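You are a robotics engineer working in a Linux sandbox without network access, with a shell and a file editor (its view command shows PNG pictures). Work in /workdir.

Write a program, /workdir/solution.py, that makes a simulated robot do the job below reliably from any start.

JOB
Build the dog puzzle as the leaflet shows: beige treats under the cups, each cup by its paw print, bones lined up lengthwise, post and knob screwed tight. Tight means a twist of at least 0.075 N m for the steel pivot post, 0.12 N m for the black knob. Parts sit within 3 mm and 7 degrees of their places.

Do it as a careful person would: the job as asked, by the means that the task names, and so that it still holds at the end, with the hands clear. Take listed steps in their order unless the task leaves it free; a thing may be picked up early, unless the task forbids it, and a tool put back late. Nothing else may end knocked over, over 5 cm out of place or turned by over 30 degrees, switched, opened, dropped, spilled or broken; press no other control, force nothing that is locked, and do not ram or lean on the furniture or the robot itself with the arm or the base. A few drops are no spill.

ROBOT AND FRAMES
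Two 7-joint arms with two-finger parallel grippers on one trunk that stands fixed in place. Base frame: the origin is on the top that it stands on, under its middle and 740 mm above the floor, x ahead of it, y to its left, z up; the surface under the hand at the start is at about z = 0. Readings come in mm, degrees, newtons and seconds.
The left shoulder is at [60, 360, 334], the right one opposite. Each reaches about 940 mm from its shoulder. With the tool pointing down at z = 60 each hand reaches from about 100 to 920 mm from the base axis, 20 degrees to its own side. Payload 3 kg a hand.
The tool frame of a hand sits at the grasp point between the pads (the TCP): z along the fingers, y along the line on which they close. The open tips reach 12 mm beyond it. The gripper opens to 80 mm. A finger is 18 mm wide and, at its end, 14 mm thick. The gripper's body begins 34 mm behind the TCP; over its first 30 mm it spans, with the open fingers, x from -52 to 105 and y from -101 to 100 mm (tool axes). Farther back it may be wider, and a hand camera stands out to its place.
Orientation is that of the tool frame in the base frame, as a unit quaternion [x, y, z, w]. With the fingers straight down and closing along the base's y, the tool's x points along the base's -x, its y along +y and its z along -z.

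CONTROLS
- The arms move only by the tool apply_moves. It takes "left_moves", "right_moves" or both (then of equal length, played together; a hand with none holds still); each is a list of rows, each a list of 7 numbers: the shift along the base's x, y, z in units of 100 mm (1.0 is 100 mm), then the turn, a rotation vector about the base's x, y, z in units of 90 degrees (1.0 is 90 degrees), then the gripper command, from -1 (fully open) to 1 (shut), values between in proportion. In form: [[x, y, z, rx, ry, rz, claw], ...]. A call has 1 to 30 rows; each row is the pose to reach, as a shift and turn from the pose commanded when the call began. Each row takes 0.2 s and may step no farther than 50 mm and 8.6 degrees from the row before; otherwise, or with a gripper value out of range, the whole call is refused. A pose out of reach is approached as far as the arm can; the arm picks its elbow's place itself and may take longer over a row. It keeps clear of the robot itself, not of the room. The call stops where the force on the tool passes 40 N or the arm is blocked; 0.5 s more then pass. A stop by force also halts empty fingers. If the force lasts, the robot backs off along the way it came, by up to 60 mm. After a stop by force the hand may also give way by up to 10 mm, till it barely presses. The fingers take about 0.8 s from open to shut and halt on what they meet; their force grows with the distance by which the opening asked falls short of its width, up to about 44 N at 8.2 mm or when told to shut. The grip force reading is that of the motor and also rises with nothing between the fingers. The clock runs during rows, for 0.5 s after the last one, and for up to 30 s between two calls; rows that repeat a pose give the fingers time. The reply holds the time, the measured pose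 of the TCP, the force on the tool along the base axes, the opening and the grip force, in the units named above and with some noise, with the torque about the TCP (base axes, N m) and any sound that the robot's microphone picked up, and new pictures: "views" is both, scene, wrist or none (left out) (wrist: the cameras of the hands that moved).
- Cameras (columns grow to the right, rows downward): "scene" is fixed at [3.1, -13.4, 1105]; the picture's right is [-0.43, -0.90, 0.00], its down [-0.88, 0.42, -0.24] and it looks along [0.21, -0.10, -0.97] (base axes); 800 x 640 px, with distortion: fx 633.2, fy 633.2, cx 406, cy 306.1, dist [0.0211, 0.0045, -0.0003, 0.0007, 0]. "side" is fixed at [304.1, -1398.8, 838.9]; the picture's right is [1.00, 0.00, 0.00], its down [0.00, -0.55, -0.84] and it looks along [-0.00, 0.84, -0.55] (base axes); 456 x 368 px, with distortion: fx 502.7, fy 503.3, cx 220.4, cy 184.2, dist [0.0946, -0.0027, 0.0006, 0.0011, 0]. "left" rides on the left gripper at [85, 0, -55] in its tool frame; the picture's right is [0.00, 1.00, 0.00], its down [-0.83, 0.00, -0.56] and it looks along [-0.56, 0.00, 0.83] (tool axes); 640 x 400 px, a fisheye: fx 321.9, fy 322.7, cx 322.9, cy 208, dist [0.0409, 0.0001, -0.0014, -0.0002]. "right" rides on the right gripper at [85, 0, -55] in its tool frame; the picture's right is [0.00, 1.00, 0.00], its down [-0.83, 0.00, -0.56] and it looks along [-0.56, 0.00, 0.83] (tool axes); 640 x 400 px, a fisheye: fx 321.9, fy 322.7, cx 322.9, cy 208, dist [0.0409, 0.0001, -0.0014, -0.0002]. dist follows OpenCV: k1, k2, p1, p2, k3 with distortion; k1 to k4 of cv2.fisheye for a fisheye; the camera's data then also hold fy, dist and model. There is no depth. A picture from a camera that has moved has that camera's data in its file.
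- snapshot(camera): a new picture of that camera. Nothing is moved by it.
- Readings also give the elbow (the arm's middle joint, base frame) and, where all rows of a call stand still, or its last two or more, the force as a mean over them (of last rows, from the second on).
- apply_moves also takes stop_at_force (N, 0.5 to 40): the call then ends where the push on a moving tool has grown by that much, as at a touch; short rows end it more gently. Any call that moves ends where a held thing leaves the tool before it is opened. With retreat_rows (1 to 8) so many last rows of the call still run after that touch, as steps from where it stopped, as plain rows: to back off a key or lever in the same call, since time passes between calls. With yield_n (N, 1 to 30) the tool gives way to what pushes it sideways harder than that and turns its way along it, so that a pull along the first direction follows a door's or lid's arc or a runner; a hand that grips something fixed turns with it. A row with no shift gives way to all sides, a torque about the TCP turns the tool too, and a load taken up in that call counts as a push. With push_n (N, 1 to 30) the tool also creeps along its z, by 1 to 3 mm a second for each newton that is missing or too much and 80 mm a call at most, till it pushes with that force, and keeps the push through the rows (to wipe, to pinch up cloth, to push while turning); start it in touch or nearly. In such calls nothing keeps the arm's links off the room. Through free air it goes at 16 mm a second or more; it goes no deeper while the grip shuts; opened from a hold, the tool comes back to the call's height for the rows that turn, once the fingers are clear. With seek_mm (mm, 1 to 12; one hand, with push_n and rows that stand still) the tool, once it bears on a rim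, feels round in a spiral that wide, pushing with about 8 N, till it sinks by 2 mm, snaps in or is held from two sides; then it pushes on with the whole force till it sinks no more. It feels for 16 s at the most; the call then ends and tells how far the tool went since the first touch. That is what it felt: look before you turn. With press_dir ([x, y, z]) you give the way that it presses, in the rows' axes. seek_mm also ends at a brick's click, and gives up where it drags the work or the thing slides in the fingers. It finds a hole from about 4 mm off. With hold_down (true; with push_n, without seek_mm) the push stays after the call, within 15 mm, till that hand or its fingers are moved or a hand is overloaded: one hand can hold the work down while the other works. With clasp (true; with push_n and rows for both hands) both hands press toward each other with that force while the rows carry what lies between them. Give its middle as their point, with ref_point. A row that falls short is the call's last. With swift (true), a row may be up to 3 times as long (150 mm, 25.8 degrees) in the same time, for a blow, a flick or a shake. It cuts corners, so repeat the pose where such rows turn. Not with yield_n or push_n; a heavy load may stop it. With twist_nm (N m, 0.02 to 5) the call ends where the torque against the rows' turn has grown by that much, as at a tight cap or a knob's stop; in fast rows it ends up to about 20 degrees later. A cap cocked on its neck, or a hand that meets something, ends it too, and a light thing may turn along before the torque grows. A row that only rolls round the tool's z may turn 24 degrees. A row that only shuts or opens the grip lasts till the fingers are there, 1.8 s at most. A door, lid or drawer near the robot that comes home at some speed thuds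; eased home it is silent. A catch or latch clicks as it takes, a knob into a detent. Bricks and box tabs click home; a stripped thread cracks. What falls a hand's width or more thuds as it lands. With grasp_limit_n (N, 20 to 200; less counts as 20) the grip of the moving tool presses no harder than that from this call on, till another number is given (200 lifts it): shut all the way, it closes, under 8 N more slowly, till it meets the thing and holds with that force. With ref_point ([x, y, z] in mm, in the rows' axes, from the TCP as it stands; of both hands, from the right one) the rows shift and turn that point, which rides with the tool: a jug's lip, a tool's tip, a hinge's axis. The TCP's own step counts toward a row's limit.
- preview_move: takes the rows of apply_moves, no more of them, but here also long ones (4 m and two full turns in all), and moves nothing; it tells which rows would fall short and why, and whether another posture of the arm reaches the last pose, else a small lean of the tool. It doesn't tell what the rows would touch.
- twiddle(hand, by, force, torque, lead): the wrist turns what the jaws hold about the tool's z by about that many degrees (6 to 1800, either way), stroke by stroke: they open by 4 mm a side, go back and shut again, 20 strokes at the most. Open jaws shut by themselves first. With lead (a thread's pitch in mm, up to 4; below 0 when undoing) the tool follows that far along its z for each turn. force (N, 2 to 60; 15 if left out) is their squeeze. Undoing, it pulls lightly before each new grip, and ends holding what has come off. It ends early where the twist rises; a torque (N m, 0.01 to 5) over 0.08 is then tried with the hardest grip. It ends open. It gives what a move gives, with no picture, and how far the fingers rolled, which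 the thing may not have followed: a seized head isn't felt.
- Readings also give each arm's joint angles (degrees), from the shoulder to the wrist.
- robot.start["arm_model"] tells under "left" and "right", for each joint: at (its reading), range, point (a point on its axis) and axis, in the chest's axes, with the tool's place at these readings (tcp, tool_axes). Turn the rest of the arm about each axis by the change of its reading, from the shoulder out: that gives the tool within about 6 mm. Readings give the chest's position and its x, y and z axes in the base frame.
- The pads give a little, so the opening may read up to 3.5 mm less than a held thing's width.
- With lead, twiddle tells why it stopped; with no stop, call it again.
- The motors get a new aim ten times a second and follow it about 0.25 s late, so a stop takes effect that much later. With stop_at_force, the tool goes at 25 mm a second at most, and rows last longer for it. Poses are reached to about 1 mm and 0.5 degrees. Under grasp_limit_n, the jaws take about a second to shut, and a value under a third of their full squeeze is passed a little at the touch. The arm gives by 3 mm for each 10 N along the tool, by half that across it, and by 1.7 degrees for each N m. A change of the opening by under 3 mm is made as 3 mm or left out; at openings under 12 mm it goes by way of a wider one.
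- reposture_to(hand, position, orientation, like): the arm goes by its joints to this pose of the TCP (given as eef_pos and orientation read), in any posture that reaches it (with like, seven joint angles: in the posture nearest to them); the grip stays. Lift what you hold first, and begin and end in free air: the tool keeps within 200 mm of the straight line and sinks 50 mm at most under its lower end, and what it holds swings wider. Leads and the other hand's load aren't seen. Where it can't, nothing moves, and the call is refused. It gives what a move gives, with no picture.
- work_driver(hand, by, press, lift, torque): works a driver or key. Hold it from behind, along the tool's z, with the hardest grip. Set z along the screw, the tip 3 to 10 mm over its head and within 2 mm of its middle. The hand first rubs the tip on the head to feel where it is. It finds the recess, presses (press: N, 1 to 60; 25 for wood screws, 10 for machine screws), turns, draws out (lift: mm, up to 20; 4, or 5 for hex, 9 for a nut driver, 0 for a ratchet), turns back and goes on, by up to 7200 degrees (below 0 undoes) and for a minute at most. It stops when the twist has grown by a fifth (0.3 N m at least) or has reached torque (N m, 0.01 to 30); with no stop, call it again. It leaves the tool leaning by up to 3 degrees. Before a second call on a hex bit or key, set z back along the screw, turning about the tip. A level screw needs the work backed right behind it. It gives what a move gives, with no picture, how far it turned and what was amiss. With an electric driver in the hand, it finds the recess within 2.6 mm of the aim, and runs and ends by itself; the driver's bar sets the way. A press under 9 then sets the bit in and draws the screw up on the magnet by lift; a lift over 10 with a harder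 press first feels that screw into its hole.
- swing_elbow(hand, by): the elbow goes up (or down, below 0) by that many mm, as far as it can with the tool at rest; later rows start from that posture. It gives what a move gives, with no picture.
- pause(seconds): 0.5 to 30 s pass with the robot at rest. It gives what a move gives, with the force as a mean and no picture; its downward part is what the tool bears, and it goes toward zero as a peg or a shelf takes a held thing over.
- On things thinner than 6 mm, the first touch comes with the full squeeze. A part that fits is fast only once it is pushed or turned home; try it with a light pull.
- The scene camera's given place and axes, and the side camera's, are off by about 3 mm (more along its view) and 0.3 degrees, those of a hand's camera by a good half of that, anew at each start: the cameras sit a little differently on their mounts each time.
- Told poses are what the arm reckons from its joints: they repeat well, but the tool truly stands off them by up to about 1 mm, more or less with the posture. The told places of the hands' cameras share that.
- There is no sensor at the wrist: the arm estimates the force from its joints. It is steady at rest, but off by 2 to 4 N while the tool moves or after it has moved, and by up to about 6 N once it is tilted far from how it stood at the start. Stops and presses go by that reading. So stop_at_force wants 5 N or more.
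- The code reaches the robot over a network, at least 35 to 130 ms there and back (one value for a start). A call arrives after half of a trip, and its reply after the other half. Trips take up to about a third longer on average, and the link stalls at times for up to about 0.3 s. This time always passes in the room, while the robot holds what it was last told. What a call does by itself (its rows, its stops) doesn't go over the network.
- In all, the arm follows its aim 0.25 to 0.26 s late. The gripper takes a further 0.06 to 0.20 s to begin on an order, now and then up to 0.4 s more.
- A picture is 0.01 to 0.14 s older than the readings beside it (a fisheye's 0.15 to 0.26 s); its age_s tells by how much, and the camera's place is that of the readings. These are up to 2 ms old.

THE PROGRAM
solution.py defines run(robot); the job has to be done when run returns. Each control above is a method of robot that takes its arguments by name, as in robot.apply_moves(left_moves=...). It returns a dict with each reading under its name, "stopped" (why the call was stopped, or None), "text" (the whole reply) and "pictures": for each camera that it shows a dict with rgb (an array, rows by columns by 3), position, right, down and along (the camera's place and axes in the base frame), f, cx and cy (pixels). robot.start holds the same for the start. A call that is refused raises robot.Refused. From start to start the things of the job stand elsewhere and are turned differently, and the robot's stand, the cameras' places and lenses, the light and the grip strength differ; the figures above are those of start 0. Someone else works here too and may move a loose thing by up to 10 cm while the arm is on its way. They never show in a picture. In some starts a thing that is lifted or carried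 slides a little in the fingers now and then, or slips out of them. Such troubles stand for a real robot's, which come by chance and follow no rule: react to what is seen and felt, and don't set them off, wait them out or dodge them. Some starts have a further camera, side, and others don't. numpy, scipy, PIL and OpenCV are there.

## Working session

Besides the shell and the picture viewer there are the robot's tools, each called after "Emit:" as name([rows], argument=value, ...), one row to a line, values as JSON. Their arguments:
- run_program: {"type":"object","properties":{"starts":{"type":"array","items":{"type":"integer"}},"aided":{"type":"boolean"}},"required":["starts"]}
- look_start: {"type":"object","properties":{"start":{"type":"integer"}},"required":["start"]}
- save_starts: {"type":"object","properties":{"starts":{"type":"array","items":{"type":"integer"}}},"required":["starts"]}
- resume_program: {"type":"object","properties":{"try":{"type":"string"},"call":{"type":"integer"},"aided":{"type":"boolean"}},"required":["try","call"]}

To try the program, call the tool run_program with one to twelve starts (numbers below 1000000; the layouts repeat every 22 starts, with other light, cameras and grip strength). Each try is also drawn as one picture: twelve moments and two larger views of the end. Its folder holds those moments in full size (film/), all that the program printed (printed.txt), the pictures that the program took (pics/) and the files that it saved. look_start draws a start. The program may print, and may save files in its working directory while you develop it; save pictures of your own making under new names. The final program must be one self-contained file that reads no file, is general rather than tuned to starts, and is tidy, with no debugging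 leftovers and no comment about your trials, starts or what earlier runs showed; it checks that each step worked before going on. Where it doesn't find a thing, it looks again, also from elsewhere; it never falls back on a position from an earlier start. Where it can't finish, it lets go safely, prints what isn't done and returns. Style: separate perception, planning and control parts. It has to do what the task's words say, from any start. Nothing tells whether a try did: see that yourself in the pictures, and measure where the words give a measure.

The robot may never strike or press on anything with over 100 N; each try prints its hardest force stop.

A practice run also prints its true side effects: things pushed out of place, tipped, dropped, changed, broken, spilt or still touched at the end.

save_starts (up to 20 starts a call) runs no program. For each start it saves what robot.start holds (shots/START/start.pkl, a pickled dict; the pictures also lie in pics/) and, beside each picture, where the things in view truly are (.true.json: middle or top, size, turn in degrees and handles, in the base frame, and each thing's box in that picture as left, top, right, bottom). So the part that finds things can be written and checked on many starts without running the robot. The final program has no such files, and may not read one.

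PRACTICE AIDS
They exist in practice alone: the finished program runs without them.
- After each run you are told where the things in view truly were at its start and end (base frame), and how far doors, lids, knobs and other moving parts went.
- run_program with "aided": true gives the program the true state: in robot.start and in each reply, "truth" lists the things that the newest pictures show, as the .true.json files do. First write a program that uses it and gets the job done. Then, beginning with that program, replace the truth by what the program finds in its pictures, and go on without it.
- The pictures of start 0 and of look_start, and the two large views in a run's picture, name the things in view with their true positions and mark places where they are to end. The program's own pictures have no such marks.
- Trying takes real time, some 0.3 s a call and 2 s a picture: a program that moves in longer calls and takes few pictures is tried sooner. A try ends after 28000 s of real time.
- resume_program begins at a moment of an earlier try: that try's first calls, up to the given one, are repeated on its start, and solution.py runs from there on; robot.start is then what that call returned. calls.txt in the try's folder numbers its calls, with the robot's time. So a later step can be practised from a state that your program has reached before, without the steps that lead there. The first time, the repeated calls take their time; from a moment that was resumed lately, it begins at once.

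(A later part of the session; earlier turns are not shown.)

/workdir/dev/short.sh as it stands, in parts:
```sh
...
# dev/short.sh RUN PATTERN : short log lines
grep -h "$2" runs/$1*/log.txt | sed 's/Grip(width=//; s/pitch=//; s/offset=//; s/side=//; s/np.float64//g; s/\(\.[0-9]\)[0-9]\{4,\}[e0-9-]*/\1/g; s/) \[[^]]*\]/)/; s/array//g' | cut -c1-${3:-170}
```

Emit:
run_program(starts=[1060,1061,1062,1063,1064,1065,1066,1067,1068,1069,1070,1071])

```text
start 1060: the program ran to its end; ended at 1085 s after 430 calls; force stops 0; side effects: none; picture: runs/082_start1060/film.png
truly, at the start (base frame, mm): puzzle board middle [257.0, 181.0, 15.0], turned 89.0 degrees; beige dog treat middle [188.0, 377.0, 8.0], turned 138.0 degrees; red hiding cup middle [318.0, 570.0, 26.0], turned -77.0 degrees; beige dog treat middle [149.0, 477.0, 8.0], turned -141.0 degrees; blue hiding cup middle [132.0, 587.0, 26.0], turned 16.0 degrees; beige dog treat middle [241.0, 419.0, 8.0], turned -47.0 degrees; yellow hiding cup middle [425.0, 359.0, 26.0], turned -111.0 degrees; beige dog treat middle [283.0, 480.0, 8.0], turned -108.0 degrees; green hiding cup middle [532.0, 568.0, 26.0], turned 165.0 degrees; orange treat bone middle [210.0, -105.0, 11.0], turned 80.0 degrees; brown dog treat middle [357.0, 391.0, 8.0], turned -80.0 degrees; brown dog treat middle [356.0, 439.0, 8.0], turned 144.0 degrees; teal treat bone middle [304.0, -137.0, 11.0], turned -98.0 degrees; brown dog treat middle [516.0, 343.0, 8.0], turned 75.0 degrees; brown dog treat middle [452.0, 542.0, 8.0], turned -93.0 degrees; white cover bone middle [434.0, -200.0, 8.0], turned -31.0 degrees
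truly, at the end (base frame, mm): puzzle board middle [257.0, 181.0, 15.0], turned 89.0 degrees; beige dog treat middle [216.0, 304.0, 22.0], turned -119.0 degrees; red hiding cup middle [297.0, 59.0, 49.0], turned -2.0 degrees; beige dog treat middle [301.0, 303.0, 22.0], turned -124.0 degrees; blue hiding cup middle [214.0, 59.0, 49.0], turned -88.0 degrees; beige dog treat middle [214.0, 60.0, 22.0], turned 28.0 degrees; yellow hiding cup middle [301.0, 302.0, 49.0], turned -67.0 degrees; beige dog treat middle [298.0, 57.0, 22.0], turned -124.0 degrees; green hiding cup middle [217.0, 303.0, 49.0], turned -165.0 degrees; orange treat bone middle [256.0, 181.0, 56.0], turned 89.0 degrees; brown dog treat middle [254.0, 130.0, 57.0], turned -53.0 degrees; brown dog treat middle [257.0, 233.0, 56.0], turned -24.0 degrees; teal treat bone middle [257.0, 180.0, 77.0], turned -91.0 degrees; brown dog treat middle [256.0, 130.0, 78.0], turned 130.0 degrees; brown dog treat middle [259.0, 232.0, 77.0], turned -163.0 degrees; white cover bone middle [257.0, 181.0, 95.0], turned 89.0 degrees

start 1061: the program ran to its end; ended at 896 s after 359 calls; force stops 0; side effects: none; picture: runs/082_start1061/film.png
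truly, at the start (base frame, mm): puzzle board middle [260.0, -185.0, 15.0], turned -84.0 degrees; beige dog treat middle [117.0, -32.0, 8.0], turned -7.0 degrees; red hiding cup middle [320.0, 203.0, 26.0], turned -80.0 degrees; beige dog treat middle [256.0, 107.0, 8.0], turned -122.0 degrees; blue hiding cup middle [124.0, 177.0, 26.0], turned -170.0 degrees; beige dog treat middle [247.0, 36.0, 8.0], turned -60.0 degrees; yellow hiding cup middle [436.0, -138.0, 26.0], turned 71.0 degrees; beige dog treat middle [320.0, 67.0, 8.0], turned -111.0 degrees; green hiding cup middle [478.0, 161.0, 26.0], turned -162.0 degrees; orange treat bone middle [208.0, -457.0, 11.0], turned -39.0 degrees; brown dog treat middle [355.0, 15.0, 8.0], turned -90.0 degrees; brown dog treat middle [310.0, 122.0, 8.0], turned -110.0 degrees; teal treat bone middle [335.0, -447.0, 11.0], turned -95.0 degrees; brown dog treat middle [527.0, -35.0, 8.0], turned 14.0 degrees; brown dog treat middle [481.0, 68.0, 8.0], turned -64.0 degrees; white cover bone middle [405.0, -633.0, 8.0], turned -33.0 degrees
truly, at the end (base frame, mm): puzzle board middle [260.0, -185.0, 15.0], turned -84.0 degrees; beige dog treat middle [205.0, -70.0, 22.0], turned 14.0 degrees; red hiding cup middle [206.0, -69.0, 49.0], turned -74.0 degrees; beige dog treat middle [316.0, -302.0, 22.0], turned -86.0 degrees; blue hiding cup middle [289.0, -59.0, 49.0], turned -149.0 degrees; beige dog treat middle [289.0, -59.0, 22.0], turned -79.0 degrees; yellow hiding cup middle [232.0, -312.0, 49.0], turned 0.0 degrees; beige dog treat middle [231.0, -311.0, 22.0], turned 137.0 degrees; green hiding cup middle [316.0, -302.0, 49.0], turned 102.0 degrees; orange treat bone middle [260.0, -186.0, 56.0], turned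 97.0 degrees; brown dog treat middle [253.0, -135.0, 57.0], turned -143.0 degrees; brown dog treat middle [255.0, -135.0, 78.0], turned -164.0 degrees; teal treat bone middle [261.0, -185.0, 77.0], turned 97.0 degrees; brown dog treat middle [266.0, -236.0, 56.0], turned 66.0 degrees; brown dog treat middle [266.0, -235.0, 77.0], turned -88.0 degrees; white cover bone middle [261.0, -185.0, 95.0], turned 97.0 degrees

start 1062: the program ran to its end; ended at 923 s after 378 calls; force stops 0; side effects: none; picture: runs/082_start1062/film.png
truly, at the start (base frame, mm): puzzle board middle [285.0, -228.0, 15.0], turned -80.0 degrees; beige dog treat middle [180.0, 18.0, 8.0], turned -89.0 degrees; red hiding cup middle [328.0, 164.0, 26.0], turned -161.0 degrees; beige dog treat middle [372.0, -23.0, 8.0], turned 85.0 degrees; blue hiding cup middle [184.0, 182.0, 26.0], turned -113.0 degrees; beige dog treat middle [383.0, 45.0, 8.0], turned -89.0 degrees; yellow hiding cup middle [442.0, -249.0, 26.0], turned -15.0 degrees; beige dog treat middle [256.0, 15.0, 8.0], turned -114.0 degrees; green hiding cup middle [413.0, 233.0, 26.0], turned 114.0 degrees; orange treat bone middle [111.0, -509.0, 11.0], turned -126.0 degrees; brown dog treat middle [436.0, -24.0, 8.0], turned -36.0 degrees; brown dog treat middle [342.0, 100.0, 8.0], turned -99.0 degrees; teal treat bone middle [286.0, -523.0, 11.0], turned -99.0 degrees; brown dog treat middle [487.0, -176.0, 8.0], turned 107.0 degrees; brown dog treat middle [477.0, 27.0, 8.0], turned 28.0 degrees; white cover bone middle [452.0, -482.0, 8.0], turned 24.0 degrees
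truly, at the end (base frame, mm): puzzle board middle [285.0, -228.0, 15.0], turned -80.0 degrees; beige dog treat middle [263.0, -355.0, 22.0], turned -79.0 degrees; red hiding cup middle [222.0, -115.0, 49.0], turned 178.0 degrees; beige dog treat middle [307.0, -101.0, 22.0], turned 65.0 degrees; blue hiding cup middle [305.0, -100.0, 49.0], turned -102.0 degrees; beige dog treat middle [347.0, -341.0, 22.0], turned 175.0 degrees; yellow hiding cup middle [264.0, -355.0, 49.0], turned -50.0 degrees; beige dog treat middle [223.0, -114.0, 22.0], turned -129.0 degrees; green hiding cup middle [347.0, -340.0, 49.0], turned 164.0 degrees; orange treat bone middle [285.0, -227.0, 56.0], turned 100.0 degrees; brown dog treat middle [293.0, -276.0, 56.0], turned 34.0 degrees; brown dog treat middle [276.0, -178.0, 78.0], turned -88.0 degrees; teal treat bone middle [285.0, -228.0, 77.0], turned 100.0 degrees; brown dog treat middle [276.0, -177.0, 57.0], turned 57.0 degrees; brown dog treat middle [294.0, -278.0, 77.0], turned 8.0 degrees; white cover bone middle [285.0, -228.0, 95.0], turned 100.0 degrees
the part slipped out of the fingers

start 1063: the program ran to its end; ended at 1317 s after 546 calls; force stops 0; side effects: none; picture: runs/082_start1063/film.png
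truly, at the start (base frame, mm): puzzle board middle [286.0, -121.0, 15.0], turned -83.0 degrees; beige dog treat middle [206.0, 158.0, 8.0], turned 178.0 degrees; red hiding cup middle [319.0, 327.0, 26.0], turned -21.0 degrees; beige dog treat middle [250.0, 236.0, 8.0], turned -174.0 degrees; blue hiding cup middle [147.0, 216.0, 26.0], turned 173.0 degrees; beige dog treat middle [291.0, 84.0, 8.0], turned -115.0 degrees; yellow hiding cup middle [440.0, -26.0, 26.0], turned -77.0 degrees; beige dog treat middle [431.0, 74.0, 8.0], turned -73.0 degrees; green hiding cup middle [528.0, 231.0, 26.0], turned -138.0 degrees; orange treat bone middle [181.0, -475.0, 11.0], turned 162.0 degrees; brown dog treat middle [241.0, 111.0, 8.0], turned -89.0 degrees; brown dog treat middle [344.0, 96.0, 8.0], turned -101.0 degrees; teal treat bone middle [340.0, -443.0, 11.0], turned -100.0 degrees; brown dog treat middle [496.0, 132.0, 8.0], turned 174.0 degrees; brown dog treat middle [300.0, 205.0, 8.0], turned -55.0 degrees; white cover bone middle [435.0, -436.0, 8.0], turned 85.0 degrees
truly, at the end (base frame, mm): puzzle board middle [286.0, -120.0, 15.0], turned -83.0 degrees; beige dog treat middle [260.0, -245.0, 22.0], turned -104.0 degrees; red hiding cup middle [230.0, -3.0, 49.0], turned -89.0 degrees; beige dog treat middle [343.0, -235.0, 22.0], turned -152.0 degrees; blue hiding cup middle [314.0, 7.0, 49.0], turned 145.0 degrees; beige dog treat middle [230.0, -3.0, 22.0], turned -123.0 degrees; yellow hiding cup middle [259.0, -245.0, 49.0], turned -86.0 degrees; beige dog treat middle [314.0, 7.0, 22.0], turned -52.0 degrees; green hiding cup middle [342.0, -236.0, 49.0], turned -146.0 degrees; orange treat bone middle [286.0, -119.0, 56.0], turned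 -83.0 degrees; brown dog treat middle [292.0, -170.0, 57.0], turned -160.0 degrees; brown dog treat middle [280.0, -69.0, 56.0], turned 137.0 degrees; teal treat bone middle [287.0, -120.0, 77.0], turned 96.0 degrees; brown dog treat middle [292.0, -171.0, 78.0], turned 165.0 degrees; brown dog treat middle [281.0, -69.0, 77.0], turned -109.0 degrees; white cover bone middle [286.0, -119.0, 95.0], turned 97.0 degrees
the right arm was stopped: stopped (right hand): the held thing left the tool; the commanded pose is now the measured one
the blue cup can't be brought to its place
the blue cup can't be brought to its place
the fingers missed the blue cup
the part slipped out of the fingers

start 1064: the program ran to its end; ended at 875 s after 351 calls; force stops 0; side effects: none; picture: runs/082_start1064/film.png
truly, at the start (base frame, mm): puzzle board middle [261.0, -222.0, 15.0], turned -87.0 degrees; beige dog treat middle [155.0, -20.0, 8.0], turned -15.0 degrees; red hiding cup middle [296.0, 145.0, 26.0], turned -104.0 degrees; beige dog treat middle [69.0, 73.0, 8.0], turned 148.0 degrees; blue hiding cup middle [81.0, 172.0, 26.0], turned -95.0 degrees; beige dog treat middle [283.0, 5.0, 8.0], turned 163.0 degrees; yellow hiding cup middle [427.0, -130.0, 26.0], turned 96.0 degrees; beige dog treat middle [322.0, 75.0, 8.0], turned -73.0 degrees; green hiding cup middle [603.0, 137.0, 26.0], turned -62.0 degrees; orange treat bone middle [191.0, -523.0, 11.0], turned -68.0 degrees; brown dog treat middle [338.0, 13.0, 8.0], turned -105.0 degrees; brown dog treat middle [361.0, 169.0, 8.0], turned 0.0 degrees; teal treat bone middle [315.0, -519.0, 11.0], turned -101.0 degrees; brown dog treat middle [584.0, -35.0, 8.0], turned 115.0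 degrees; brown dog treat middle [458.0, 82.0, 8.0], turned -113.0 degrees; white cover bone middle [473.0, -504.0, 8.0], turned -67.0 degrees
truly, at the end (base frame, mm): puzzle board middle [260.0, -222.0, 15.0], turned -87.0 degrees; red hiding cup middle [211.0, -102.0, 49.0], turned -56.0 degrees; beige dog treat middle [310.0, -341.0, 22.0], turned 76.0 degrees; blue hiding cup middle [296.0, -97.0, 49.0], turned -78.0 degrees; beige dog treat middle [295.0, -98.0, 22.0], turned 167.0 degrees; yellow hiding cup middle [226.0, -346.0, 49.0], turned 40.0 degrees; beige dog treat middle [225.0, -346.0, 22.0], turned 141.0 degrees; green hiding cup middle [309.0, -341.0, 49.0], turned -60.0 degrees; orange treat bone middle [260.0, -222.0, 56.0], turned 94.0 degrees; brown dog treat middle [258.0, -172.0, 57.0], turned -178.0 degrees; brown dog treat middle [262.0, -272.0, 77.0], turned -11.0 degrees; teal treat bone middle [260.0, -222.0, 77.0], turned 93.0 degrees; brown dog treat middle [263.0, -272.0, 56.0], turned 164.0 degrees; brown dog treat middle [257.0, -170.0, 78.0], turned -111.0 degrees; white cover bone middle [260.0, -221.0, 95.0], turned -87.0 degrees; grey spacer middle [261.0, -221.0, 38.0], turned 2.0 degrees

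start 1065: the program ran to its end; ended at 945 s after 382 calls; force stops 0; side effects: none; picture: runs/082_start1065/film.png
truly, at the start (base frame, mm): puzzle board middle [284.0, 186.0, 15.0], turned 96.0 degrees; beige dog treat middle [165.0, 387.0, 8.0], turned -107.0 degrees; red hiding cup middle [351.0, 669.0, 26.0], turned 18.0 degrees; beige dog treat middle [314.0, 522.0, 8.0], turned 87.0 degrees; blue hiding cup middle [212.0, 555.0, 26.0], turned -111.0 degrees; beige dog treat middle [272.0, 395.0, 8.0], turned 32.0 degrees; yellow hiding cup middle [463.0, 345.0, 26.0], turned 100.0 degrees; beige dog treat middle [239.0, 448.0, 8.0], turned -70.0 degrees; green hiding cup middle [596.0, 528.0, 26.0], turned -156.0 degrees; orange treat bone middle [122.0, -106.0, 11.0], turned -98.0 degrees; brown dog treat middle [381.0, 392.0, 8.0], turned -105.0 degrees; brown dog treat middle [438.0, 451.0, 8.0], turned 166.0 degrees; teal treat bone middle [322.0, -114.0, 11.0], turned -111.0 degrees; brown dog treat middle [502.0, 463.0, 8.0], turned -94.0 degrees; brown dog treat middle [324.0, 441.0, 8.0], turned 28.0 degrees; white cover bone middle [431.0, -178.0, 8.0], turned -79.0 degrees
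truly, at the end (base frame, mm): puzzle board middle [284.0, 186.0, 15.0], turned 96.0 degrees; red hiding cup middle [338.0, 70.0, 49.0], turned -81.0 degrees; beige dog treat middle [338.0, 69.0, 22.0], turned -87.0 degrees; blue hiding cup middle [254.0, 60.0, 49.0], turned -120.0 degrees; beige dog treat middle [254.0, 61.0, 22.0], turned 98.0 degrees; yellow hiding cup middle [314.0, 312.0, 49.0], turned -165.0 degrees; beige dog treat middle [314.0, 312.0, 22.0], turned -50.0 degrees; green hiding cup middle [229.0, 303.0, 49.0], turned -120.0 degrees; orange treat bone middle [284.0, 186.0, 56.0], turned -84.0 degrees; brown dog treat middle [288.0, 135.0, 57.0], turned -84.0 degrees; brown dog treat middle [289.0, 135.0, 78.0], turned 111.0 degrees; teal treat bone middle [284.0, 186.0, 77.0], turned -84.0 degrees; brown dog treat middle [279.0, 237.0, 77.0], turned -44.0 degrees; brown dog treat middle [278.0, 237.0, 56.0], turned -116.0 degrees; white cover bone middle [283.0, 185.0, 95.0], turned -84.0 degrees; grey spacer middle [284.0, 186.0, 38.0], turned -26.0 degrees

start 1066: the program ran to its end; ended at 857 s after 336 calls; force stops 0; side effects: none; picture: runs/082_start1066/film.png
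truly, at the start (base frame, mm): puzzle board middle [305.0, -10.0, 15.0], turned -90.0 degrees; beige dog treat middle [201.0, 206.0, 8.0], turned -42.0 degrees; red hiding cup middle [332.0, 444.0, 26.0], turned -38.0 degrees; beige dog treat middle [215.0, 321.0, 8.0], turned 99.0 degrees; blue hiding cup middle [88.0, 210.0, 26.0], turned 8.0 degrees; beige dog treat middle [325.0, 244.0, 8.0], turned -16.0 degrees; yellow hiding cup middle [588.0, 141.0, 26.0], turned -73.0 degrees; beige dog treat middle [302.0, 360.0, 8.0], turned -121.0 degrees; green hiding cup middle [402.0, 318.0, 26.0], turned -161.0 degrees; orange treat bone middle [192.0, -226.0, 11.0], turned -175.0 degrees; brown dog treat middle [403.0, 208.0, 8.0], turned 80.0 degrees; brown dog treat middle [330.0, 292.0, 8.0], turned 160.0 degrees; teal treat bone middle [281.0, -347.0, 11.0], turned 166.0 degrees; brown dog treat middle [501.0, 189.0, 8.0], turned 121.0 degrees; brown dog treat middle [576.0, 216.0, 8.0], turned 162.0 degrees; white cover bone middle [440.0, -314.0, 8.0], turned -106.0 degrees
truly, at the end (base frame, mm): puzzle board middle [305.0, -12.0, 15.0], turned -90.0 degrees; beige dog treat middle [263.0, -133.0, 22.0], turned -11.0 degrees; red hiding cup middle [263.0, 111.0, 49.0], turned -83.0 degrees; beige dog treat middle [347.0, -133.0, 22.0], turned 129.0 degrees; blue hiding cup middle [346.0, 110.0, 49.0], turned -37.0 degrees; beige dog treat middle [262.0, 111.0, 22.0], turned -46.0 degrees; yellow hiding cup middle [263.0, -134.0, 49.0], turned -148.0 degrees; beige dog treat middle [348.0, 112.0, 22.0], turned -121.0 degrees; green hiding cup middle [347.0, -134.0, 49.0], turned -177.0 degrees; orange treat bone middle [305.0, -12.0, 56.0], turned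 -89.0 degrees; brown dog treat middle [305.0, 39.0, 56.0], turned 95.0 degrees; brown dog treat middle [304.0, 39.0, 77.0], turned -169.0 degrees; teal treat bone middle [305.0, -11.0, 77.0], turned 91.0 degrees; brown dog treat middle [306.0, -62.0, 57.0], turned -163.0 degrees; brown dog treat middle [306.0, -62.0, 78.0], turned -108.0 degrees; white cover bone middle [305.0, -12.0, 94.0], turned -90.0 degrees

start 1067: the program ran to its end; ended at 908 s after 371 calls; force stops 0; side effects: none; picture: runs/082_start1067/film.png
truly, at the start (base frame, mm): puzzle board middle [298.0, -208.0, 15.0], turned -91.0 degrees; beige dog treat middle [131.0, -45.0, 8.0], turned 70.0 degrees; red hiding cup middle [331.0, 187.0, 26.0], turned 28.0 degrees; beige dog treat middle [43.0, 71.0, 8.0], turned 13.0 degrees; blue hiding cup middle [222.0, 123.0, 26.0], turned 39.0 degrees; beige dog treat middle [169.0, 9.0, 8.0], turned -104.0 degrees; yellow hiding cup middle [438.0, -132.0, 26.0], turned -46.0 degrees; beige dog treat middle [222.0, 7.0, 8.0], turned -148.0 degrees; green hiding cup middle [519.0, 124.0, 26.0], turned -27.0 degrees; orange treat bone middle [189.0, -471.0, 11.0], turned 33.0 degrees; brown dog treat middle [432.0, -61.0, 8.0], turned -31.0 degrees; brown dog treat middle [475.0, 38.0, 8.0], turned 127.0 degrees; teal treat bone middle [314.0, -533.0, 11.0], turned -95.0 degrees; brown dog treat middle [327.0, 52.0, 8.0], turned -77.0 degrees; brown dog treat middle [366.0, 108.0, 8.0], turned -92.0 degrees; white cover bone middle [441.0, -531.0, 8.0], turned -77.0 degrees
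truly, at the end (base frame, mm): puzzle board middle [298.0, -207.0, 15.0], turned -91.0 degrees; beige dog treat middle [254.0, -330.0, 22.0], turned 100.0 degrees; red hiding cup middle [258.0, -84.0, 49.0], turned 57.0 degrees; beige dog treat middle [338.0, -330.0, 22.0], turned 11.0 degrees; blue hiding cup middle [341.0, -85.0, 49.0], turned 40.0 degrees; beige dog treat middle [342.0, -87.0, 22.0], turned -102.0 degrees; yellow hiding cup middle [255.0, -328.0, 49.0], turned -106.0 degrees; beige dog treat middle [257.0, -85.0, 22.0], turned -165.0 degrees; green hiding cup middle [339.0, -330.0, 49.0], turned -123.0 degrees; orange treat bone middle [298.0, -207.0, 56.0], turned -91.0 degrees; brown dog treat middle [298.0, -156.0, 57.0], turned -76.0 degrees; brown dog treat middle [298.0, -157.0, 78.0], turned 82.0 degrees; teal treat bone middle [298.0, -207.0, 76.0], turned 89.0 degrees; brown dog treat middle [297.0, -258.0, 56.0], turned -19.0 degrees; brown dog treat middle [298.0, -258.0, 77.0], turned -169.0 degrees; white cover bone middle [298.0, -208.0, 94.0], turned -91.0 degrees

start 1068: the program ran to its end; ended at 982 s after 382 calls; force stops 0; side effects: none; picture: runs/082_start1068/film.png
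truly, at the start (base frame, mm): puzzle board middle [305.0, 190.0, 15.0], turned -90.0 degrees; beige dog treat middle [177.0, 327.0, 8.0], turned -55.0 degrees; red hiding cup middle [348.0, 604.0, 26.0], turned 112.0 degrees; beige dog treat middle [195.0, 508.0, 8.0], turned -141.0 degrees; blue hiding cup middle [231.0, 593.0, 26.0], turned 146.0 degrees; beige dog treat middle [283.0, 460.0, 8.0], turned -82.0 degrees; yellow hiding cup middle [472.0, 282.0, 26.0], turned -12.0 degrees; beige dog treat middle [224.0, 425.0, 8.0], turned -110.0 degrees; green hiding cup middle [473.0, 597.0, 26.0], turned -95.0 degrees; orange treat bone middle [157.0, -70.0, 11.0], turned -21.0 degrees; brown dog treat middle [416.0, 398.0, 8.0], turned 157.0 degrees; brown dog treat middle [344.0, 521.0, 8.0], turned 135.0 degrees; teal treat bone middle [288.0, -92.0, 11.0], turned -90.0 degrees; brown dog treat middle [581.0, 287.0, 8.0], turned 101.0 degrees; brown dog treat middle [473.0, 397.0, 8.0], turned -77.0 degrees; white cover bone middle [455.0, -165.0, 8.0], turned 81.0 degrees
truly, at the end (base frame, mm): puzzle board middle [306.0, 185.0, 15.0], turned -90.0 degrees; beige dog treat middle [349.0, 64.0, 22.0], turned -75.0 degrees; red hiding cup middle [265.0, 308.0, 49.0], turned 126.0 degrees; beige dog treat middle [348.0, 308.0, 22.0], turned -126.0 degrees; blue hiding cup middle [348.0, 307.0, 49.0], turned 101.0 degrees; beige dog treat middle [264.0, 307.0, 22.0], turned 54.0 degrees; yellow hiding cup middle [264.0, 64.0, 49.0], turned -86.0 degrees; beige dog treat middle [264.0, 64.0, 22.0], turned -50.0 degrees; green hiding cup middle [348.0, 63.0, 49.0], turned -125.0 degrees; orange treat bone middle [306.0, 185.0, 56.0], turned -90.0 degrees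; brown dog treat middle [306.0, 236.0, 57.0], turned 172.0 degrees; brown dog treat middle [305.0, 134.0, 77.0], turned 45.0 degrees; teal treat bone middle [306.0, 185.0, 76.0], turned -90.0 degrees; brown dog treat middle [306.0, 135.0, 56.0], turned 178.0 degrees; white cover bone middle [306.0, 186.0, 94.0], turned 90.0 degrees; grey spacer middle [306.0, 186.0, 38.0], turned 156.0 degrees

start 1069: the program ran to its end; ended at 876 s after 351 calls; force stops 0; side effects: none; picture: runs/082_start1069/film.png
truly, at the start (base frame, mm): puzzle board middle [322.0, -186.0, 15.0], turned -93.0 degrees; beige dog treat middle [141.0, -50.0, 8.0], turned 20.0 degrees; red hiding cup middle [286.0, 228.0, 26.0], turned 21.0 degrees; beige dog treat middle [135.0, 15.0, 8.0], turned 130.0 degrees; blue hiding cup middle [166.0, 183.0, 26.0], turned 71.0 degrees; beige dog treat middle [299.0, 31.0, 8.0], turned -111.0 degrees; yellow hiding cup middle [566.0, -93.0, 26.0], turned 136.0 degrees; beige dog treat middle [228.0, 26.0, 8.0], turned -43.0 degrees; green hiding cup middle [444.0, 173.0, 26.0], turned 94.0 degrees; orange treat bone middle [199.0, -496.0, 11.0], turned -44.0 degrees; brown dog treat middle [402.0, 43.0, 8.0], turned -117.0 degrees; brown dog treat middle [356.0, 117.0, 8.0], turned -29.0 degrees; teal treat bone middle [326.0, -488.0, 11.0], turned -96.0 degrees; brown dog treat middle [564.0, 12.0, 8.0], turned 146.0 degrees; brown dog treat middle [469.0, 86.0, 8.0], turned -1.0 degrees; white cover bone middle [427.0, -506.0, 8.0], turned 101.0 degrees
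truly, at the end (base frame, mm): puzzle board middle [322.0, -186.0, 15.0], turned -94.0 degrees; beige dog treat middle [273.0, -305.0, 22.0], turned 32.0 degrees; red hiding cup middle [288.0, -62.0, 49.0], turned 47.0 degrees; beige dog treat middle [356.0, -310.0, 22.0], turned 126.0 degrees; blue hiding cup middle [372.0, -67.0, 49.0], turned 23.0 degrees; beige dog treat middle [288.0, -61.0, 22.0], turned -129.0 degrees; yellow hiding cup middle [272.0, -305.0, 49.0], turned 88.0 degrees; beige dog treat middle [371.0, -66.0, 22.0], turned -76.0 degrees; green hiding cup middle [357.0, -310.0, 49.0], turned 0.0 degrees; orange treat bone middle [322.0, -186.0, 56.0], turned 87.0 degrees; brown dog treat middle [325.0, -136.0, 56.0], turned -121.0 degrees; brown dog treat middle [324.0, -136.0, 77.0], turned -92.0 degrees; teal treat bone middle [322.0, -186.0, 77.0], turned 87.0 degrees; brown dog treat middle [319.0, -236.0, 57.0], turned 83.0 degrees; brown dog treat middle [319.0, -236.0, 78.0], turned -64.0 degrees; white cover bone middle [323.0, -186.0, 95.0], turned 86.0 degrees

start 1070: the program ran to its end; ended at 980 s after 393 calls; force stops 0; side effects: none; picture: runs/082_start1070/film.png
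truly, at the start (base frame, mm): puzzle board middle [321.0, -222.0, 15.0], turned -87.0 degrees; beige dog treat middle [128.0, -30.0, 8.0], turned 141.0 degrees; red hiding cup middle [386.0, 220.0, 26.0], turned 109.0 degrees; beige dog treat middle [201.0, 8.0, 8.0], turned -27.0 degrees; blue hiding cup middle [163.0, 113.0, 26.0], turned 33.0 degrees; beige dog treat middle [169.0, -85.0, 8.0], turned -173.0 degrees; yellow hiding cup middle [498.0, -168.0, 26.0], turned 177.0 degrees; beige dog treat middle [260.0, 4.0, 8.0], turned 14.0 degrees; green hiding cup middle [504.0, 37.0, 26.0], turned 149.0 degrees; orange treat bone middle [151.0, -487.0, 11.0], turned 130.0 degrees; brown dog treat middle [471.0, -101.0, 8.0], turned -86.0 degrees; brown dog treat middle [398.0, 12.0, 8.0], turned 78.0 degrees; teal treat bone middle [298.0, -499.0, 11.0], turned -118.0 degrees; brown dog treat middle [570.0, -153.0, 8.0], turned 37.0 degrees; brown dog treat middle [492.0, 144.0, 8.0], turned -13.0 degrees; white cover bone middle [463.0, -462.0, 8.0], turned -5.0 degrees
truly, at the end (base frame, mm): puzzle board middle [320.0, -221.0, 15.0], turned -87.0 degrees; beige dog treat middle [286.0, -346.0, 22.0], turned 174.0 degrees; red hiding cup middle [272.0, -102.0, 49.0], turned 82.0 degrees; beige dog treat middle [369.0, -342.0, 22.0], turned 67.0 degrees; blue hiding cup middle [356.0, -97.0, 49.0], turned -8.0 degrees; beige dog treat middle [273.0, -101.0, 22.0], turned -155.0 degrees; yellow hiding cup middle [285.0, -345.0, 49.0], turned 135.0 degrees; beige dog treat middle [359.0, -98.0, 22.0], turned 37.0 degrees; green hiding cup middle [369.0, -342.0, 49.0], turned 167.0 degrees; orange treat bone middle [320.0, -222.0, 56.0], turned 93.0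 degrees; brown dog treat middle [317.0, -171.0, 56.0], turned -128.0 degrees; brown dog treat middle [317.0, -171.0, 77.0], turned 82.0 degrees; teal treat bone middle [320.0, -222.0, 76.0], turned 94.0 degrees; brown dog treat middle [323.0, -272.0, 57.0], turned 100.0 degrees; brown dog treat middle [323.0, -273.0, 78.0], turned -9.0 degrees; white cover bone middle [320.0, -222.0, 94.0], turned 93.0 degrees
the part slipped out of the fingers
the right hand was held up on its way down

start 1071: the program ran to its end; ended at 926 s after 369 calls; force stops 0; side effects: none; picture: runs/082_start1071/film.png
truly, at the start (base frame, mm): puzzle board middle [324.0, -133.0, 15.0], turned -88.0 degrees; beige dog treat middle [215.0, 103.0, 8.0], turned -142.0 degrees; red hiding cup middle [287.0, 329.0, 26.0], turned -4.0 degrees; beige dog treat middle [141.0, 82.0, 8.0], turned 154.0 degrees; blue hiding cup middle [99.0, 170.0, 26.0], turned -82.0 degrees; beige dog treat middle [283.0, 93.0, 8.0], turned -12.0 degrees; yellow hiding cup middle [516.0, 22.0, 26.0], turned 86.0 degrees; beige dog treat middle [201.0, 185.0, 8.0], turned -96.0 degrees; green hiding cup middle [392.0, 311.0, 26.0], turned -26.0 degrees; orange treat bone middle [207.0, -499.0, 11.0], turned -97.0 degrees; brown dog treat middle [458.0, 43.0, 8.0], turned 157.0 degrees; brown dog treat middle [253.0, 213.0, 8.0], turned -84.0 degrees; teal treat bone middle [311.0, -410.0, 11.0], turned -100.0 degrees; brown dog treat middle [435.0, 119.0, 8.0], turned -92.0 degrees; brown dog treat middle [437.0, 166.0, 8.0], turned -123.0 degrees; white cover bone middle [433.0, -399.0, 8.0], turned -80.0 degrees
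truly, at the end (base frame, mm): puzzle board middle [320.0, -134.0, 15.0], turned -87.0 degrees; beige dog treat middle [357.0, -10.0, 22.0], turned -154.0 degrees; red hiding cup middle [271.0, -14.0, 49.0], turned -78.0 degrees; blue hiding cup middle [356.0, -9.0, 49.0], turned -110.0 degrees; beige dog treat middle [273.0, -14.0, 22.0], turned -10.0 degrees; yellow hiding cup middle [284.0, -258.0, 49.0], turned 88.0 degrees; beige dog treat middle [368.0, -254.0, 22.0], turned -124.0 degrees; green hiding cup middle [367.0, -254.0, 49.0], turned -9.0 degrees; orange treat bone middle [320.0, -134.0, 56.0], turned -87.0 degrees; brown dog treat middle [318.0, -81.0, 56.0], turned 144.0 degrees; brown dog treat middle [324.0, -184.0, 78.0], turned -156.0 degrees; teal treat bone middle [320.0, -134.0, 77.0], turned -87.0 degrees; brown dog treat middle [322.0, -185.0, 57.0], turned -105.0 degrees; brown dog treat middle [318.0, -83.0, 77.0], turned -135.0 degrees; white cover bone middle [320.0, -134.0, 95.0], turned 93.0 degrees; grey spacer middle [320.0, -134.0, 38.0], turned -33.0 degrees
```

```bash
cd /workdir; N=14 python3 dev/sum.py 082 2>&1 | cut -c1-200 | tail -45
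```

```text
 5 blue cup |#113 t224 lower True 4.88 [0.3 0.4 4.9] [0.3 1.1 -0.6]
 5 blue cup |#114 t227    stopped: stopped in row 3 (right hand): it sank and bears again, or is held from two sides; the commanded pose is now
 5 blue cup |#114 t227 seek [-0.7 -0.6 -1.5]
 7 green cup|#145 t283 held [0.6 -0.2 -2.8] [0.0 0.2 -0.0] 0.73 0.81 21.00
 8 post     |#167 t397 twiddle True 312.00 [297.9, -207.5, 97.5]
 9 spacer   |#185 t428 lower True 37.38 [0.3 -0.2 37.4] [-0.5 -2.8 0.5]
 9 spacer   |#186 t433    stopped: stopped in row 3 (left hand): it sank and bears again, or is held from two sides; the commanded pose is now 
 9 spacer   |#186 t433 seek [-0.8 0.7 -5.3]
 10 orange b|#190 t438 plan orange bone [191.1 -471.6 0.0] left 63.79 32.87 (p=-31, o=np.float64(54.10000000000001), s=np.float64(21.2), k=0, t
== 082_start1068
 0 beige tre|#23 t67    pv: right hand would fall short: row 1 (row 1: the arm would meet the robot's body; short by 22.0 mm and 0.0 degrees; n
 3 beige tre|#76 t170 plan yellow cup [469.5 283.1 0.0] right 12.59 90.00 (p=30, o=0, s=0.0, k=0.0, tip=0.0, higher=0.0, wall=False) [60.4 44.5
 3 beige tre|#86 t193 rake [175.2 327.5 0.0] 0.64 [187.7 324.1 72.0] [192.8 266.5 50.5] 0.00
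 8 post     |#190 t382 lower True 10.21 [0.5 -0.1 10.2] [-2.9 -1.8 -1.0]
 8 post     |#191 t389    stopped: stopped in row 3 (right hand): it sank and bears again, or is held from two sides; the commanded pose is now
 8 post     |#191 t389 seek [0.8 -3.4 2.3]
 8 post     |#199 t487 base board [0.2 -2.5 0.4] 0.03 0.99 0.54
 9 spacer   |#213 t509 lower True 36.38 [0.0 0.2 36.4] [1.2 0.2 1.8]
 9 spacer   |#214 t518    stopped: stopped in row 3 (right hand): it sank and bears again, or is held from two sides; the commanded pose is now
 9 spacer   |#214 t518 seek [0.7 -1.4 -1.1]
 11 brown tr|#253 t585 rest brown treat [-2.1 -1.7 1.5] 0.00 0.38 1.00
 18 knob    |#376 t973 twiddle True 710.00 [306.2, 185.0, 136.6]
== 082_start1069
 13 teal bon|#236 t515 search [320.0 -236.4] True
== 082_start1070
            |#20 t45 calib right [1.9 -0.8 -3.6 -0.2 0.3 0.1] 0.84 [321.4 -223.2 -0.0] -86.60
 1 beige tre|#46 t104 held [0.0 -0.3 -2.5] [0.2 0.5 -0.0] 0.75 0.75 23.00
 5 blue cup |#107 t216    stopped: stopped in row 4 (right hand): the held thing left the tool; the commanded pose is now the measured one
 5 blue cup |#107 t216 SLIP apply_moves right [161.9 112.5 74.2] from [161.5 113.3 45.3] w 0.00
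 5 blue cup |#107 t216 PRINT the part slipped out of the fingers
 9 spacer   |#193 t442 lower True 36.33 [-0.1 -0.4 36.3] [1.1 2.9 -0.9]
 9 spacer   |#194 t449    stopped: stopped in row 3 (left hand): it sank and bears again, or is held from two sides; the commanded pose is now 
 9 spacer   |#194 t449 seek [-1.4 0.8 -1.2]
 10 orange b|#198 t454 plan orange bone [152.6 -489.2 0.0] right 20.52 -49.76 (p=-38, o=57.0, s=0.0, k=0.0, tip=0.0, higher=0.0, wall=False) [-
 13 teal bon|#282 t613 held [0.4 -0.7 -3.6] [0.2 0.6 -0.1] 0.91 0.58 33.50
 16 white bo|#326 t693 PRINT the right hand was held up on its way down
 18 knob    |#387 t971 twiddle True 710.00 [321.0, -221.4, 131.1]
== 082_start1071
 4 red cup  |#90 t183 seen [287.0 331.6 0.0] 0.69 11.20 False
 4 red cup  |#102 t203 lower True 4.22 [0.6 0.4 4.2] [-0.1 -0.8 -0.5]
 4 red cup  |#103 t220 seek [-6.7 -3.5 -0.9]
 4 red cup  |#107 t225 base board [-3.4 -2.2 0.3] 1.37 0.93 0.84
 10 orange b|#191 t448 plan orange bone [207.5 -498.1 0.0] right 21.04 -97.28 (p=-38, o=57.0, s=0.0, k=0.0, tip=0.0, higher=0.0, wall=False) [-
 11 brown tr|#243 t548 rest brown treat [-1.4 -1.3 0.6] 0.00 0.41 1.00
 14 brown tr|#291 t634 rest brown treat [1.0 3.3 4.3] 0.00 0.55 1.00
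```

```bash
cd /workdir; sed -n '/STEP 5 /,/STEP 6 /p' runs/082_start1063/log.txt | grep -v " held\| lower\| bottom" | sed 's/np.float64(\([-0-9]*\.[0-9]\)[0-9]*)/\1/g; s/Grip(width=/G(/; s/, wall=False//; s/offset=/o/; s/pitch=/p/; s/side=/s/; s/skew=/k/; s/tip=/t/; s/higher=/h/; s/) \[[^]]*\]/)/' | cut -c1-170
```

```text
#102 t200 STEP 5 blue cup
#102 t200 plan blue cup [148.1 217.6 0.0] right 3.96 105.00 G(22, p8, o0.0, s0.0, k0.0, t0.0, h0.0) 111.60 direct
#104 t206 seen [148.3 217.5 0.0] 0.76 0.25 False
#107 t212 grip 20.80 44.50
#110 t215 SLIP reposture_to right [208.6 170.6 130.9] from [148.2 217.6 120.7] w 0.00
#113 t219 plan blue cup [202.9 320.0 0.0] right 57.20 167.08 G(0, p16, o3.0, snp.float64(7.347880794884119e-16), knp.int64(90), t0.0, h54.9) 167.08 [216.1 277.0 0.0]
#116 t227 seen [201.8 319.4 0.0] 0.61 1.23 False
#120 t237 drag [14.2 -43.5 -0.4] -6.83 [1.8 -0.2 1.1]
#121 t239 plan blue cup [188.8 308.3 0.0] right 90.11 131.80 G(0, p16, o9.0, s-6.0, knp.int64(60), t0.0, h54.9) 131.80 [222.4 338.3 0.0]
#123 t245 seen [189.2 308.1 0.0] 0.57 0.43 False
#127 t255 drag [32.7 29.5 -0.3] -7.63 [-0.8 -1.9 -0.1]
#128 t257 plan blue cup [193.6 295.1 0.0] right 59.31 163.95 G(0, p16, o3.0, snp.float64(7.347880794884119e-16), knp.int64(90), t0.0, h54.9) 163.95 [192.8 250.1 0.0]
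#130 t262 seen [193.9 294.7 0.0] 0.57 0.44 False
#134 t273 drag [-2.2 -45.2 0.0] -6.93 [2.5 0.9 2.0]
#135 t275 plan blue cup [182.5 267.6 0.0] right 54.42 152.27 G(0, p16, o3.0, snp.float64(7.347880794884119e-16), knp.int64(90), t0.0, h54.9) 152.27 [172.6 223.7 0.0]
#137 t280 seen [182.3 267.7 0.0] 0.51 0.18 False
#141 t290 drag [-10.4 -43.8 0.3] -7.53 [3.5 0.3 1.0]
#142 t292 plan blue cup [167.7 259.5 0.0] right 59.93 143.79 G(0, p16, o3.0, snp.float64(7.347880794884119e-16), knp.int64(90), t0.0, h54.9) 143.79 [162.8 214.7 0.0]
#144 t298 seen [166.9 259.6 0.0] 0.56 0.77 False
#148 t308 drag [-4.8 -45.4 -0.3] -7.43 [0.9 1.1 1.1]
#149 t310 plan blue cup [156.5 253.3 0.0] right 64.90 135.13 G(0, p16, o3.0, snp.float64(7.347880794884119e-16), knp.int64(90), t0.0, h54.9) 135.13 [145.0 209.8 0.0]
#151 t315 seen [156.1 253.3 0.0] 0.57 0.45 False
#155 t325 drag [-12.2 -44.4 -0.1] -6.73 [1.6 -0.1 1.5]
#156 t327 PRINT the blue cup can't be brought to its place
#159 t332 plan blue cup [147.7 246.5 0.0] right 65.65 125.66 G(0, p16, o3.0, snp.float64(7.347880794884119e-16), knp.int64(90), t0.0, h54.9) 125.66 [192.5 250.9 0.0]
#161 t338 seen [147.2 246.9 0.0] 0.59 0.66 False
#165 t348 drag [45.9 3.6 0.2] -7.13 [1.6 -0.7 1.9]
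#166 t350 plan blue cup [151.2 231.3 0.0] right 51.51 119.65 G(0, p0, o9.0, s-6.0, knp.int64(90), t0.0, h54.9) 119.65 [190.3 253.6 0.0]
#168 t355 REFUSED reposture_to it found no way there; nothing moved
#168 t355 steer [22.6 -5.2 -20.5 -0.7 8.9 6.2 0.3] [-18.0 1.2 18.5 -0.2 -11.6 0.7 7.8]
#171 t358 REFUSED reposture_to it found no way there; nothing moved
#171 t358 steer [-0.1 4.9 0.1 1.0 -0.2 -5.9 0.2] [0.2 0.0 -0.2 0.0 0.1 -0.0 -0.1]
#173 t360 steered [-4.5 0.1 4.6 0.1 -2.7 -0.1 1.7]
#174 t361 seen [151.1 231.5 0.0] 0.67 0.22 False
#178 t371 drag [39.3 21.6 -0.2] -6.11 [-0.5 2.3 1.9]
#179 t373 plan blue cup [142.4 233.7 0.0] right 53.28 124.76 G(0, p16, o3.0, snp.float64(7.347880794884119e-16), knp.int64(90), t0.0, h54.9) 124.76 [123.2 193.0 0.0]
#181 t379 seen [142.5 233.8 0.0] 0.61 0.16 False
#185 t390 drag [-20.1 -41.6 0.1] -7.23 [3.1 0.8 2.6]
#186 t392 plan blue cup [127.4 229.7 0.0] right 56.82 118.78 G(0, p16, o3.0, snp.float64(7.347880794884119e-16), knp.int64(90), t0.0, h54.9) 118.78 [104.1 191.2 0.0]
#188 t397 seen [126.9 230.0 0.0] 0.60 0.57 False
#192 t407 drag [-23.5 -38.9 -0.2] -6.73 [2.4 1.1 2.3]
#193 t409 plan blue cup [114.8 228.1 0.0] right 66.08 109.86 G(0, p16, o3.0, snp.float64(7.347880794884119e-16), knp.int64(90), t0.0, h54.9) 109.86 [159.1 220.2 0.0]
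#195 t414 seen [114.5 227.9 0.0] 0.60 0.34 False
#199 t424 drag [45.0 -7.9 -0.5] -6.03 [1.2 -0.9 2.8]
#200 t426 plan blue cup [115.2 217.2 0.0] right 52.26 100.21 G(0, p16, o3.0, snp.float64(7.347880794884119e-16), knp.int64(90), t0.0, h54.9) 100.21 [159.5 225.2 0.0]
#202 t432 seen [115.8 216.9 0.0] 0.65 0.61 False
#206 t442 drag [43.5 6.9 0.0] -5.93 [0.2 0.2 1.4]
#207 t444 PRINT the blue cup can't be brought to its place
#210 t449 plan blue cup [106.9 226.9 0.0] right 86.14 139.53 G(0, p16, o9.0, s-6.0, knp.int64(120), t0.0, h54.9) 139.53 [151.1 218.7 0.0]
#212 t456 seen [106.9 226.8 0.0] 0.65 0.10 False
#216 t467 drag [43.6 -8.3 -1.0] -8.83 [-0.1 -1.7 2.3]
#217 t469 plan blue cup [98.3 219.0 0.0] right 57.82 107.65 G(0, p16, o9.0, s-6.0, knp.int64(90), t0.0, h54.9) 107.65 [68.0 185.7 0.0]
#219 t475 seen [98.9 219.0 0.0] 0.65 0.54 False
#223 t485 drag [-31.1 -33.7 -0.1] -7.93 [2.7 -1.1 1.2]
#224 t487 plan blue cup [83.2 214.6 0.0] right 60.70 97.29 G(0, p16, o9.0, s-6.0, knp.int64(90), t0.0, h54.9) 97.29 [47.4 187.4 0.0]
#226 t495 seen [83.8 213.6 0.0] 0.57 1.25 False
#230 t505 drag [-36.5 -27.0 -0.3] -8.83 [2.6 0.3 2.2]
#231 t507 plan blue cup [73.2 216.6 0.0] right 64.41 89.11 G(0, p16, o9.0, s-6.0, knp.int64(90), t0.0, h54.9) 89.11 [111.8 193.5 0.0]
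#233 t513 seen [72.8 217.4 0.0] 0.57 0.87 False
#237 t524 drag [39.6 -24.3 -0.4] -8.13 [1.5 -0.2 1.6]
#238 t526 plan blue cup [42.8 174.4 0.0] right 43.49 -61.57 G(50.0, p-31, o17.8, s0, k0, t0.0, h30.0) -0.00 [445.0 -120.1 0.0]
#243 t540 seen [42.0 172.9 0.0] 0.48 1.63 False
#246 t548 grip 0.00 32.90
#246 t548 PRINT the fingers missed the blue cup
#249 t552 plan blue cup [46.2 187.8 0.0] right 29.86 143.69 G(22, p16, o-17.5, s0.0, k0, t-81, h0.0) 120.00 [420.0 79.9 0.0]
#253 t562 seen [47.4 188.5 0.0] 0.64 1.42 False
#256 t571 grip 20.50 43.70
#268 t590 plan blue cup [420.0 79.9 0.0] right 1.03 30.00 G(22, p0, o0.0, s0.0, k0.0, t0.0, h0.0) 21.60 direct
#271 t595 seen [412.4 91.6 0.0] 0.71 13.97 False
#271 t595 plan blue cup [412.4 91.6 0.0] right 0.36 30.00 G(22, p0, o0.0, s0.0, k0.0, t0.0, h0.0) 21.60 direct
#273 t598 seen [412.5 91.4 0.0] 0.78 0.26 False
#276 t606 grip 21.10 43.80
#280 t611 base board [0.4 0.4 -0.0] 0.02 0.99 0.45
#286 t620 base board [-0.0 -0.0 -0.1] -0.05 0.97 0.44
#286 t620 rest blue cup [-0.2 0.5 0.0] 0.00 0.75 1.00
#286 t620 STEP 6 yellow cup
```

```bash
cd /workdir; ls; wc -l src/*; cat mk.sh final.sh; ls tmp | head -50
```

```text
dev
final.sh
mk.sh
pics
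runs
shots
solution.py
src
start0
tmp
   319 src/a_parts.py
   494 src/b_see.py
   182 src/c_kin.py
   508 src/d_plan.py
   214 src/e_control.py
   537 src/f_job.py
  2254 total
#!/bin/sh
# ./mk.sh [TRY STEP [LAST_STEP]]  (resume from a checkpoint)
cd /workdir && cat src/a_parts.py src/b_see.py src/c_kin.py src/d_plan.py src/e_control.py src/f_job.py > tmp/core.py && cat tmp/core.py dev/harness.py > solution.py
if [ -n "$1" ]; then echo "RESUME = ('$1', $2, ${3:-99})" >> solution.py; grep "STEP $2 " runs/$1/log.txt; else echo "RESUME = None" >> solution.py; fi
python3 -c "import solution" && wc -l tmp/core.py
#!/bin/sh
# builds the tidy solution.py: the sources without their note(...) lines, and no harness
cd /workdir && cat src/a_parts.py src/b_see.py src/c_kin.py src/d_plan.py src/e_control.py src/f_job.py | grep -v '^ *note(' > solution.py
python3 dev/lint.py solution.py && wc -l solution.py && md5sum solution.py
a.jpg
a.png
acc.txt
b.jpg
b.png
b1.py
b2.py
b3.py
b4.py
c1.py
c2.py
c3.py
c4.py
cast.pkl
close_loc.pkl
close_looks.pkl
close_old.pkl
colours.pkl
core.py
drop.pkl
e1.py
e2.py
e20.py
e21.py
e22.py
e23.py
e24.py
e3.py
e30.py
e31.py
fix0.npy
g1.py
g2.py
g3.py
grips.npy
k1.py
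lay.py
lc.pkl
m0.jpg
m1.jpg
m2.jpg
m3.jpg
mont.py
moved.pkl
new3.txt
off.pkl
oth.pkl
p1.txt
p2.txt
places.pkl
```

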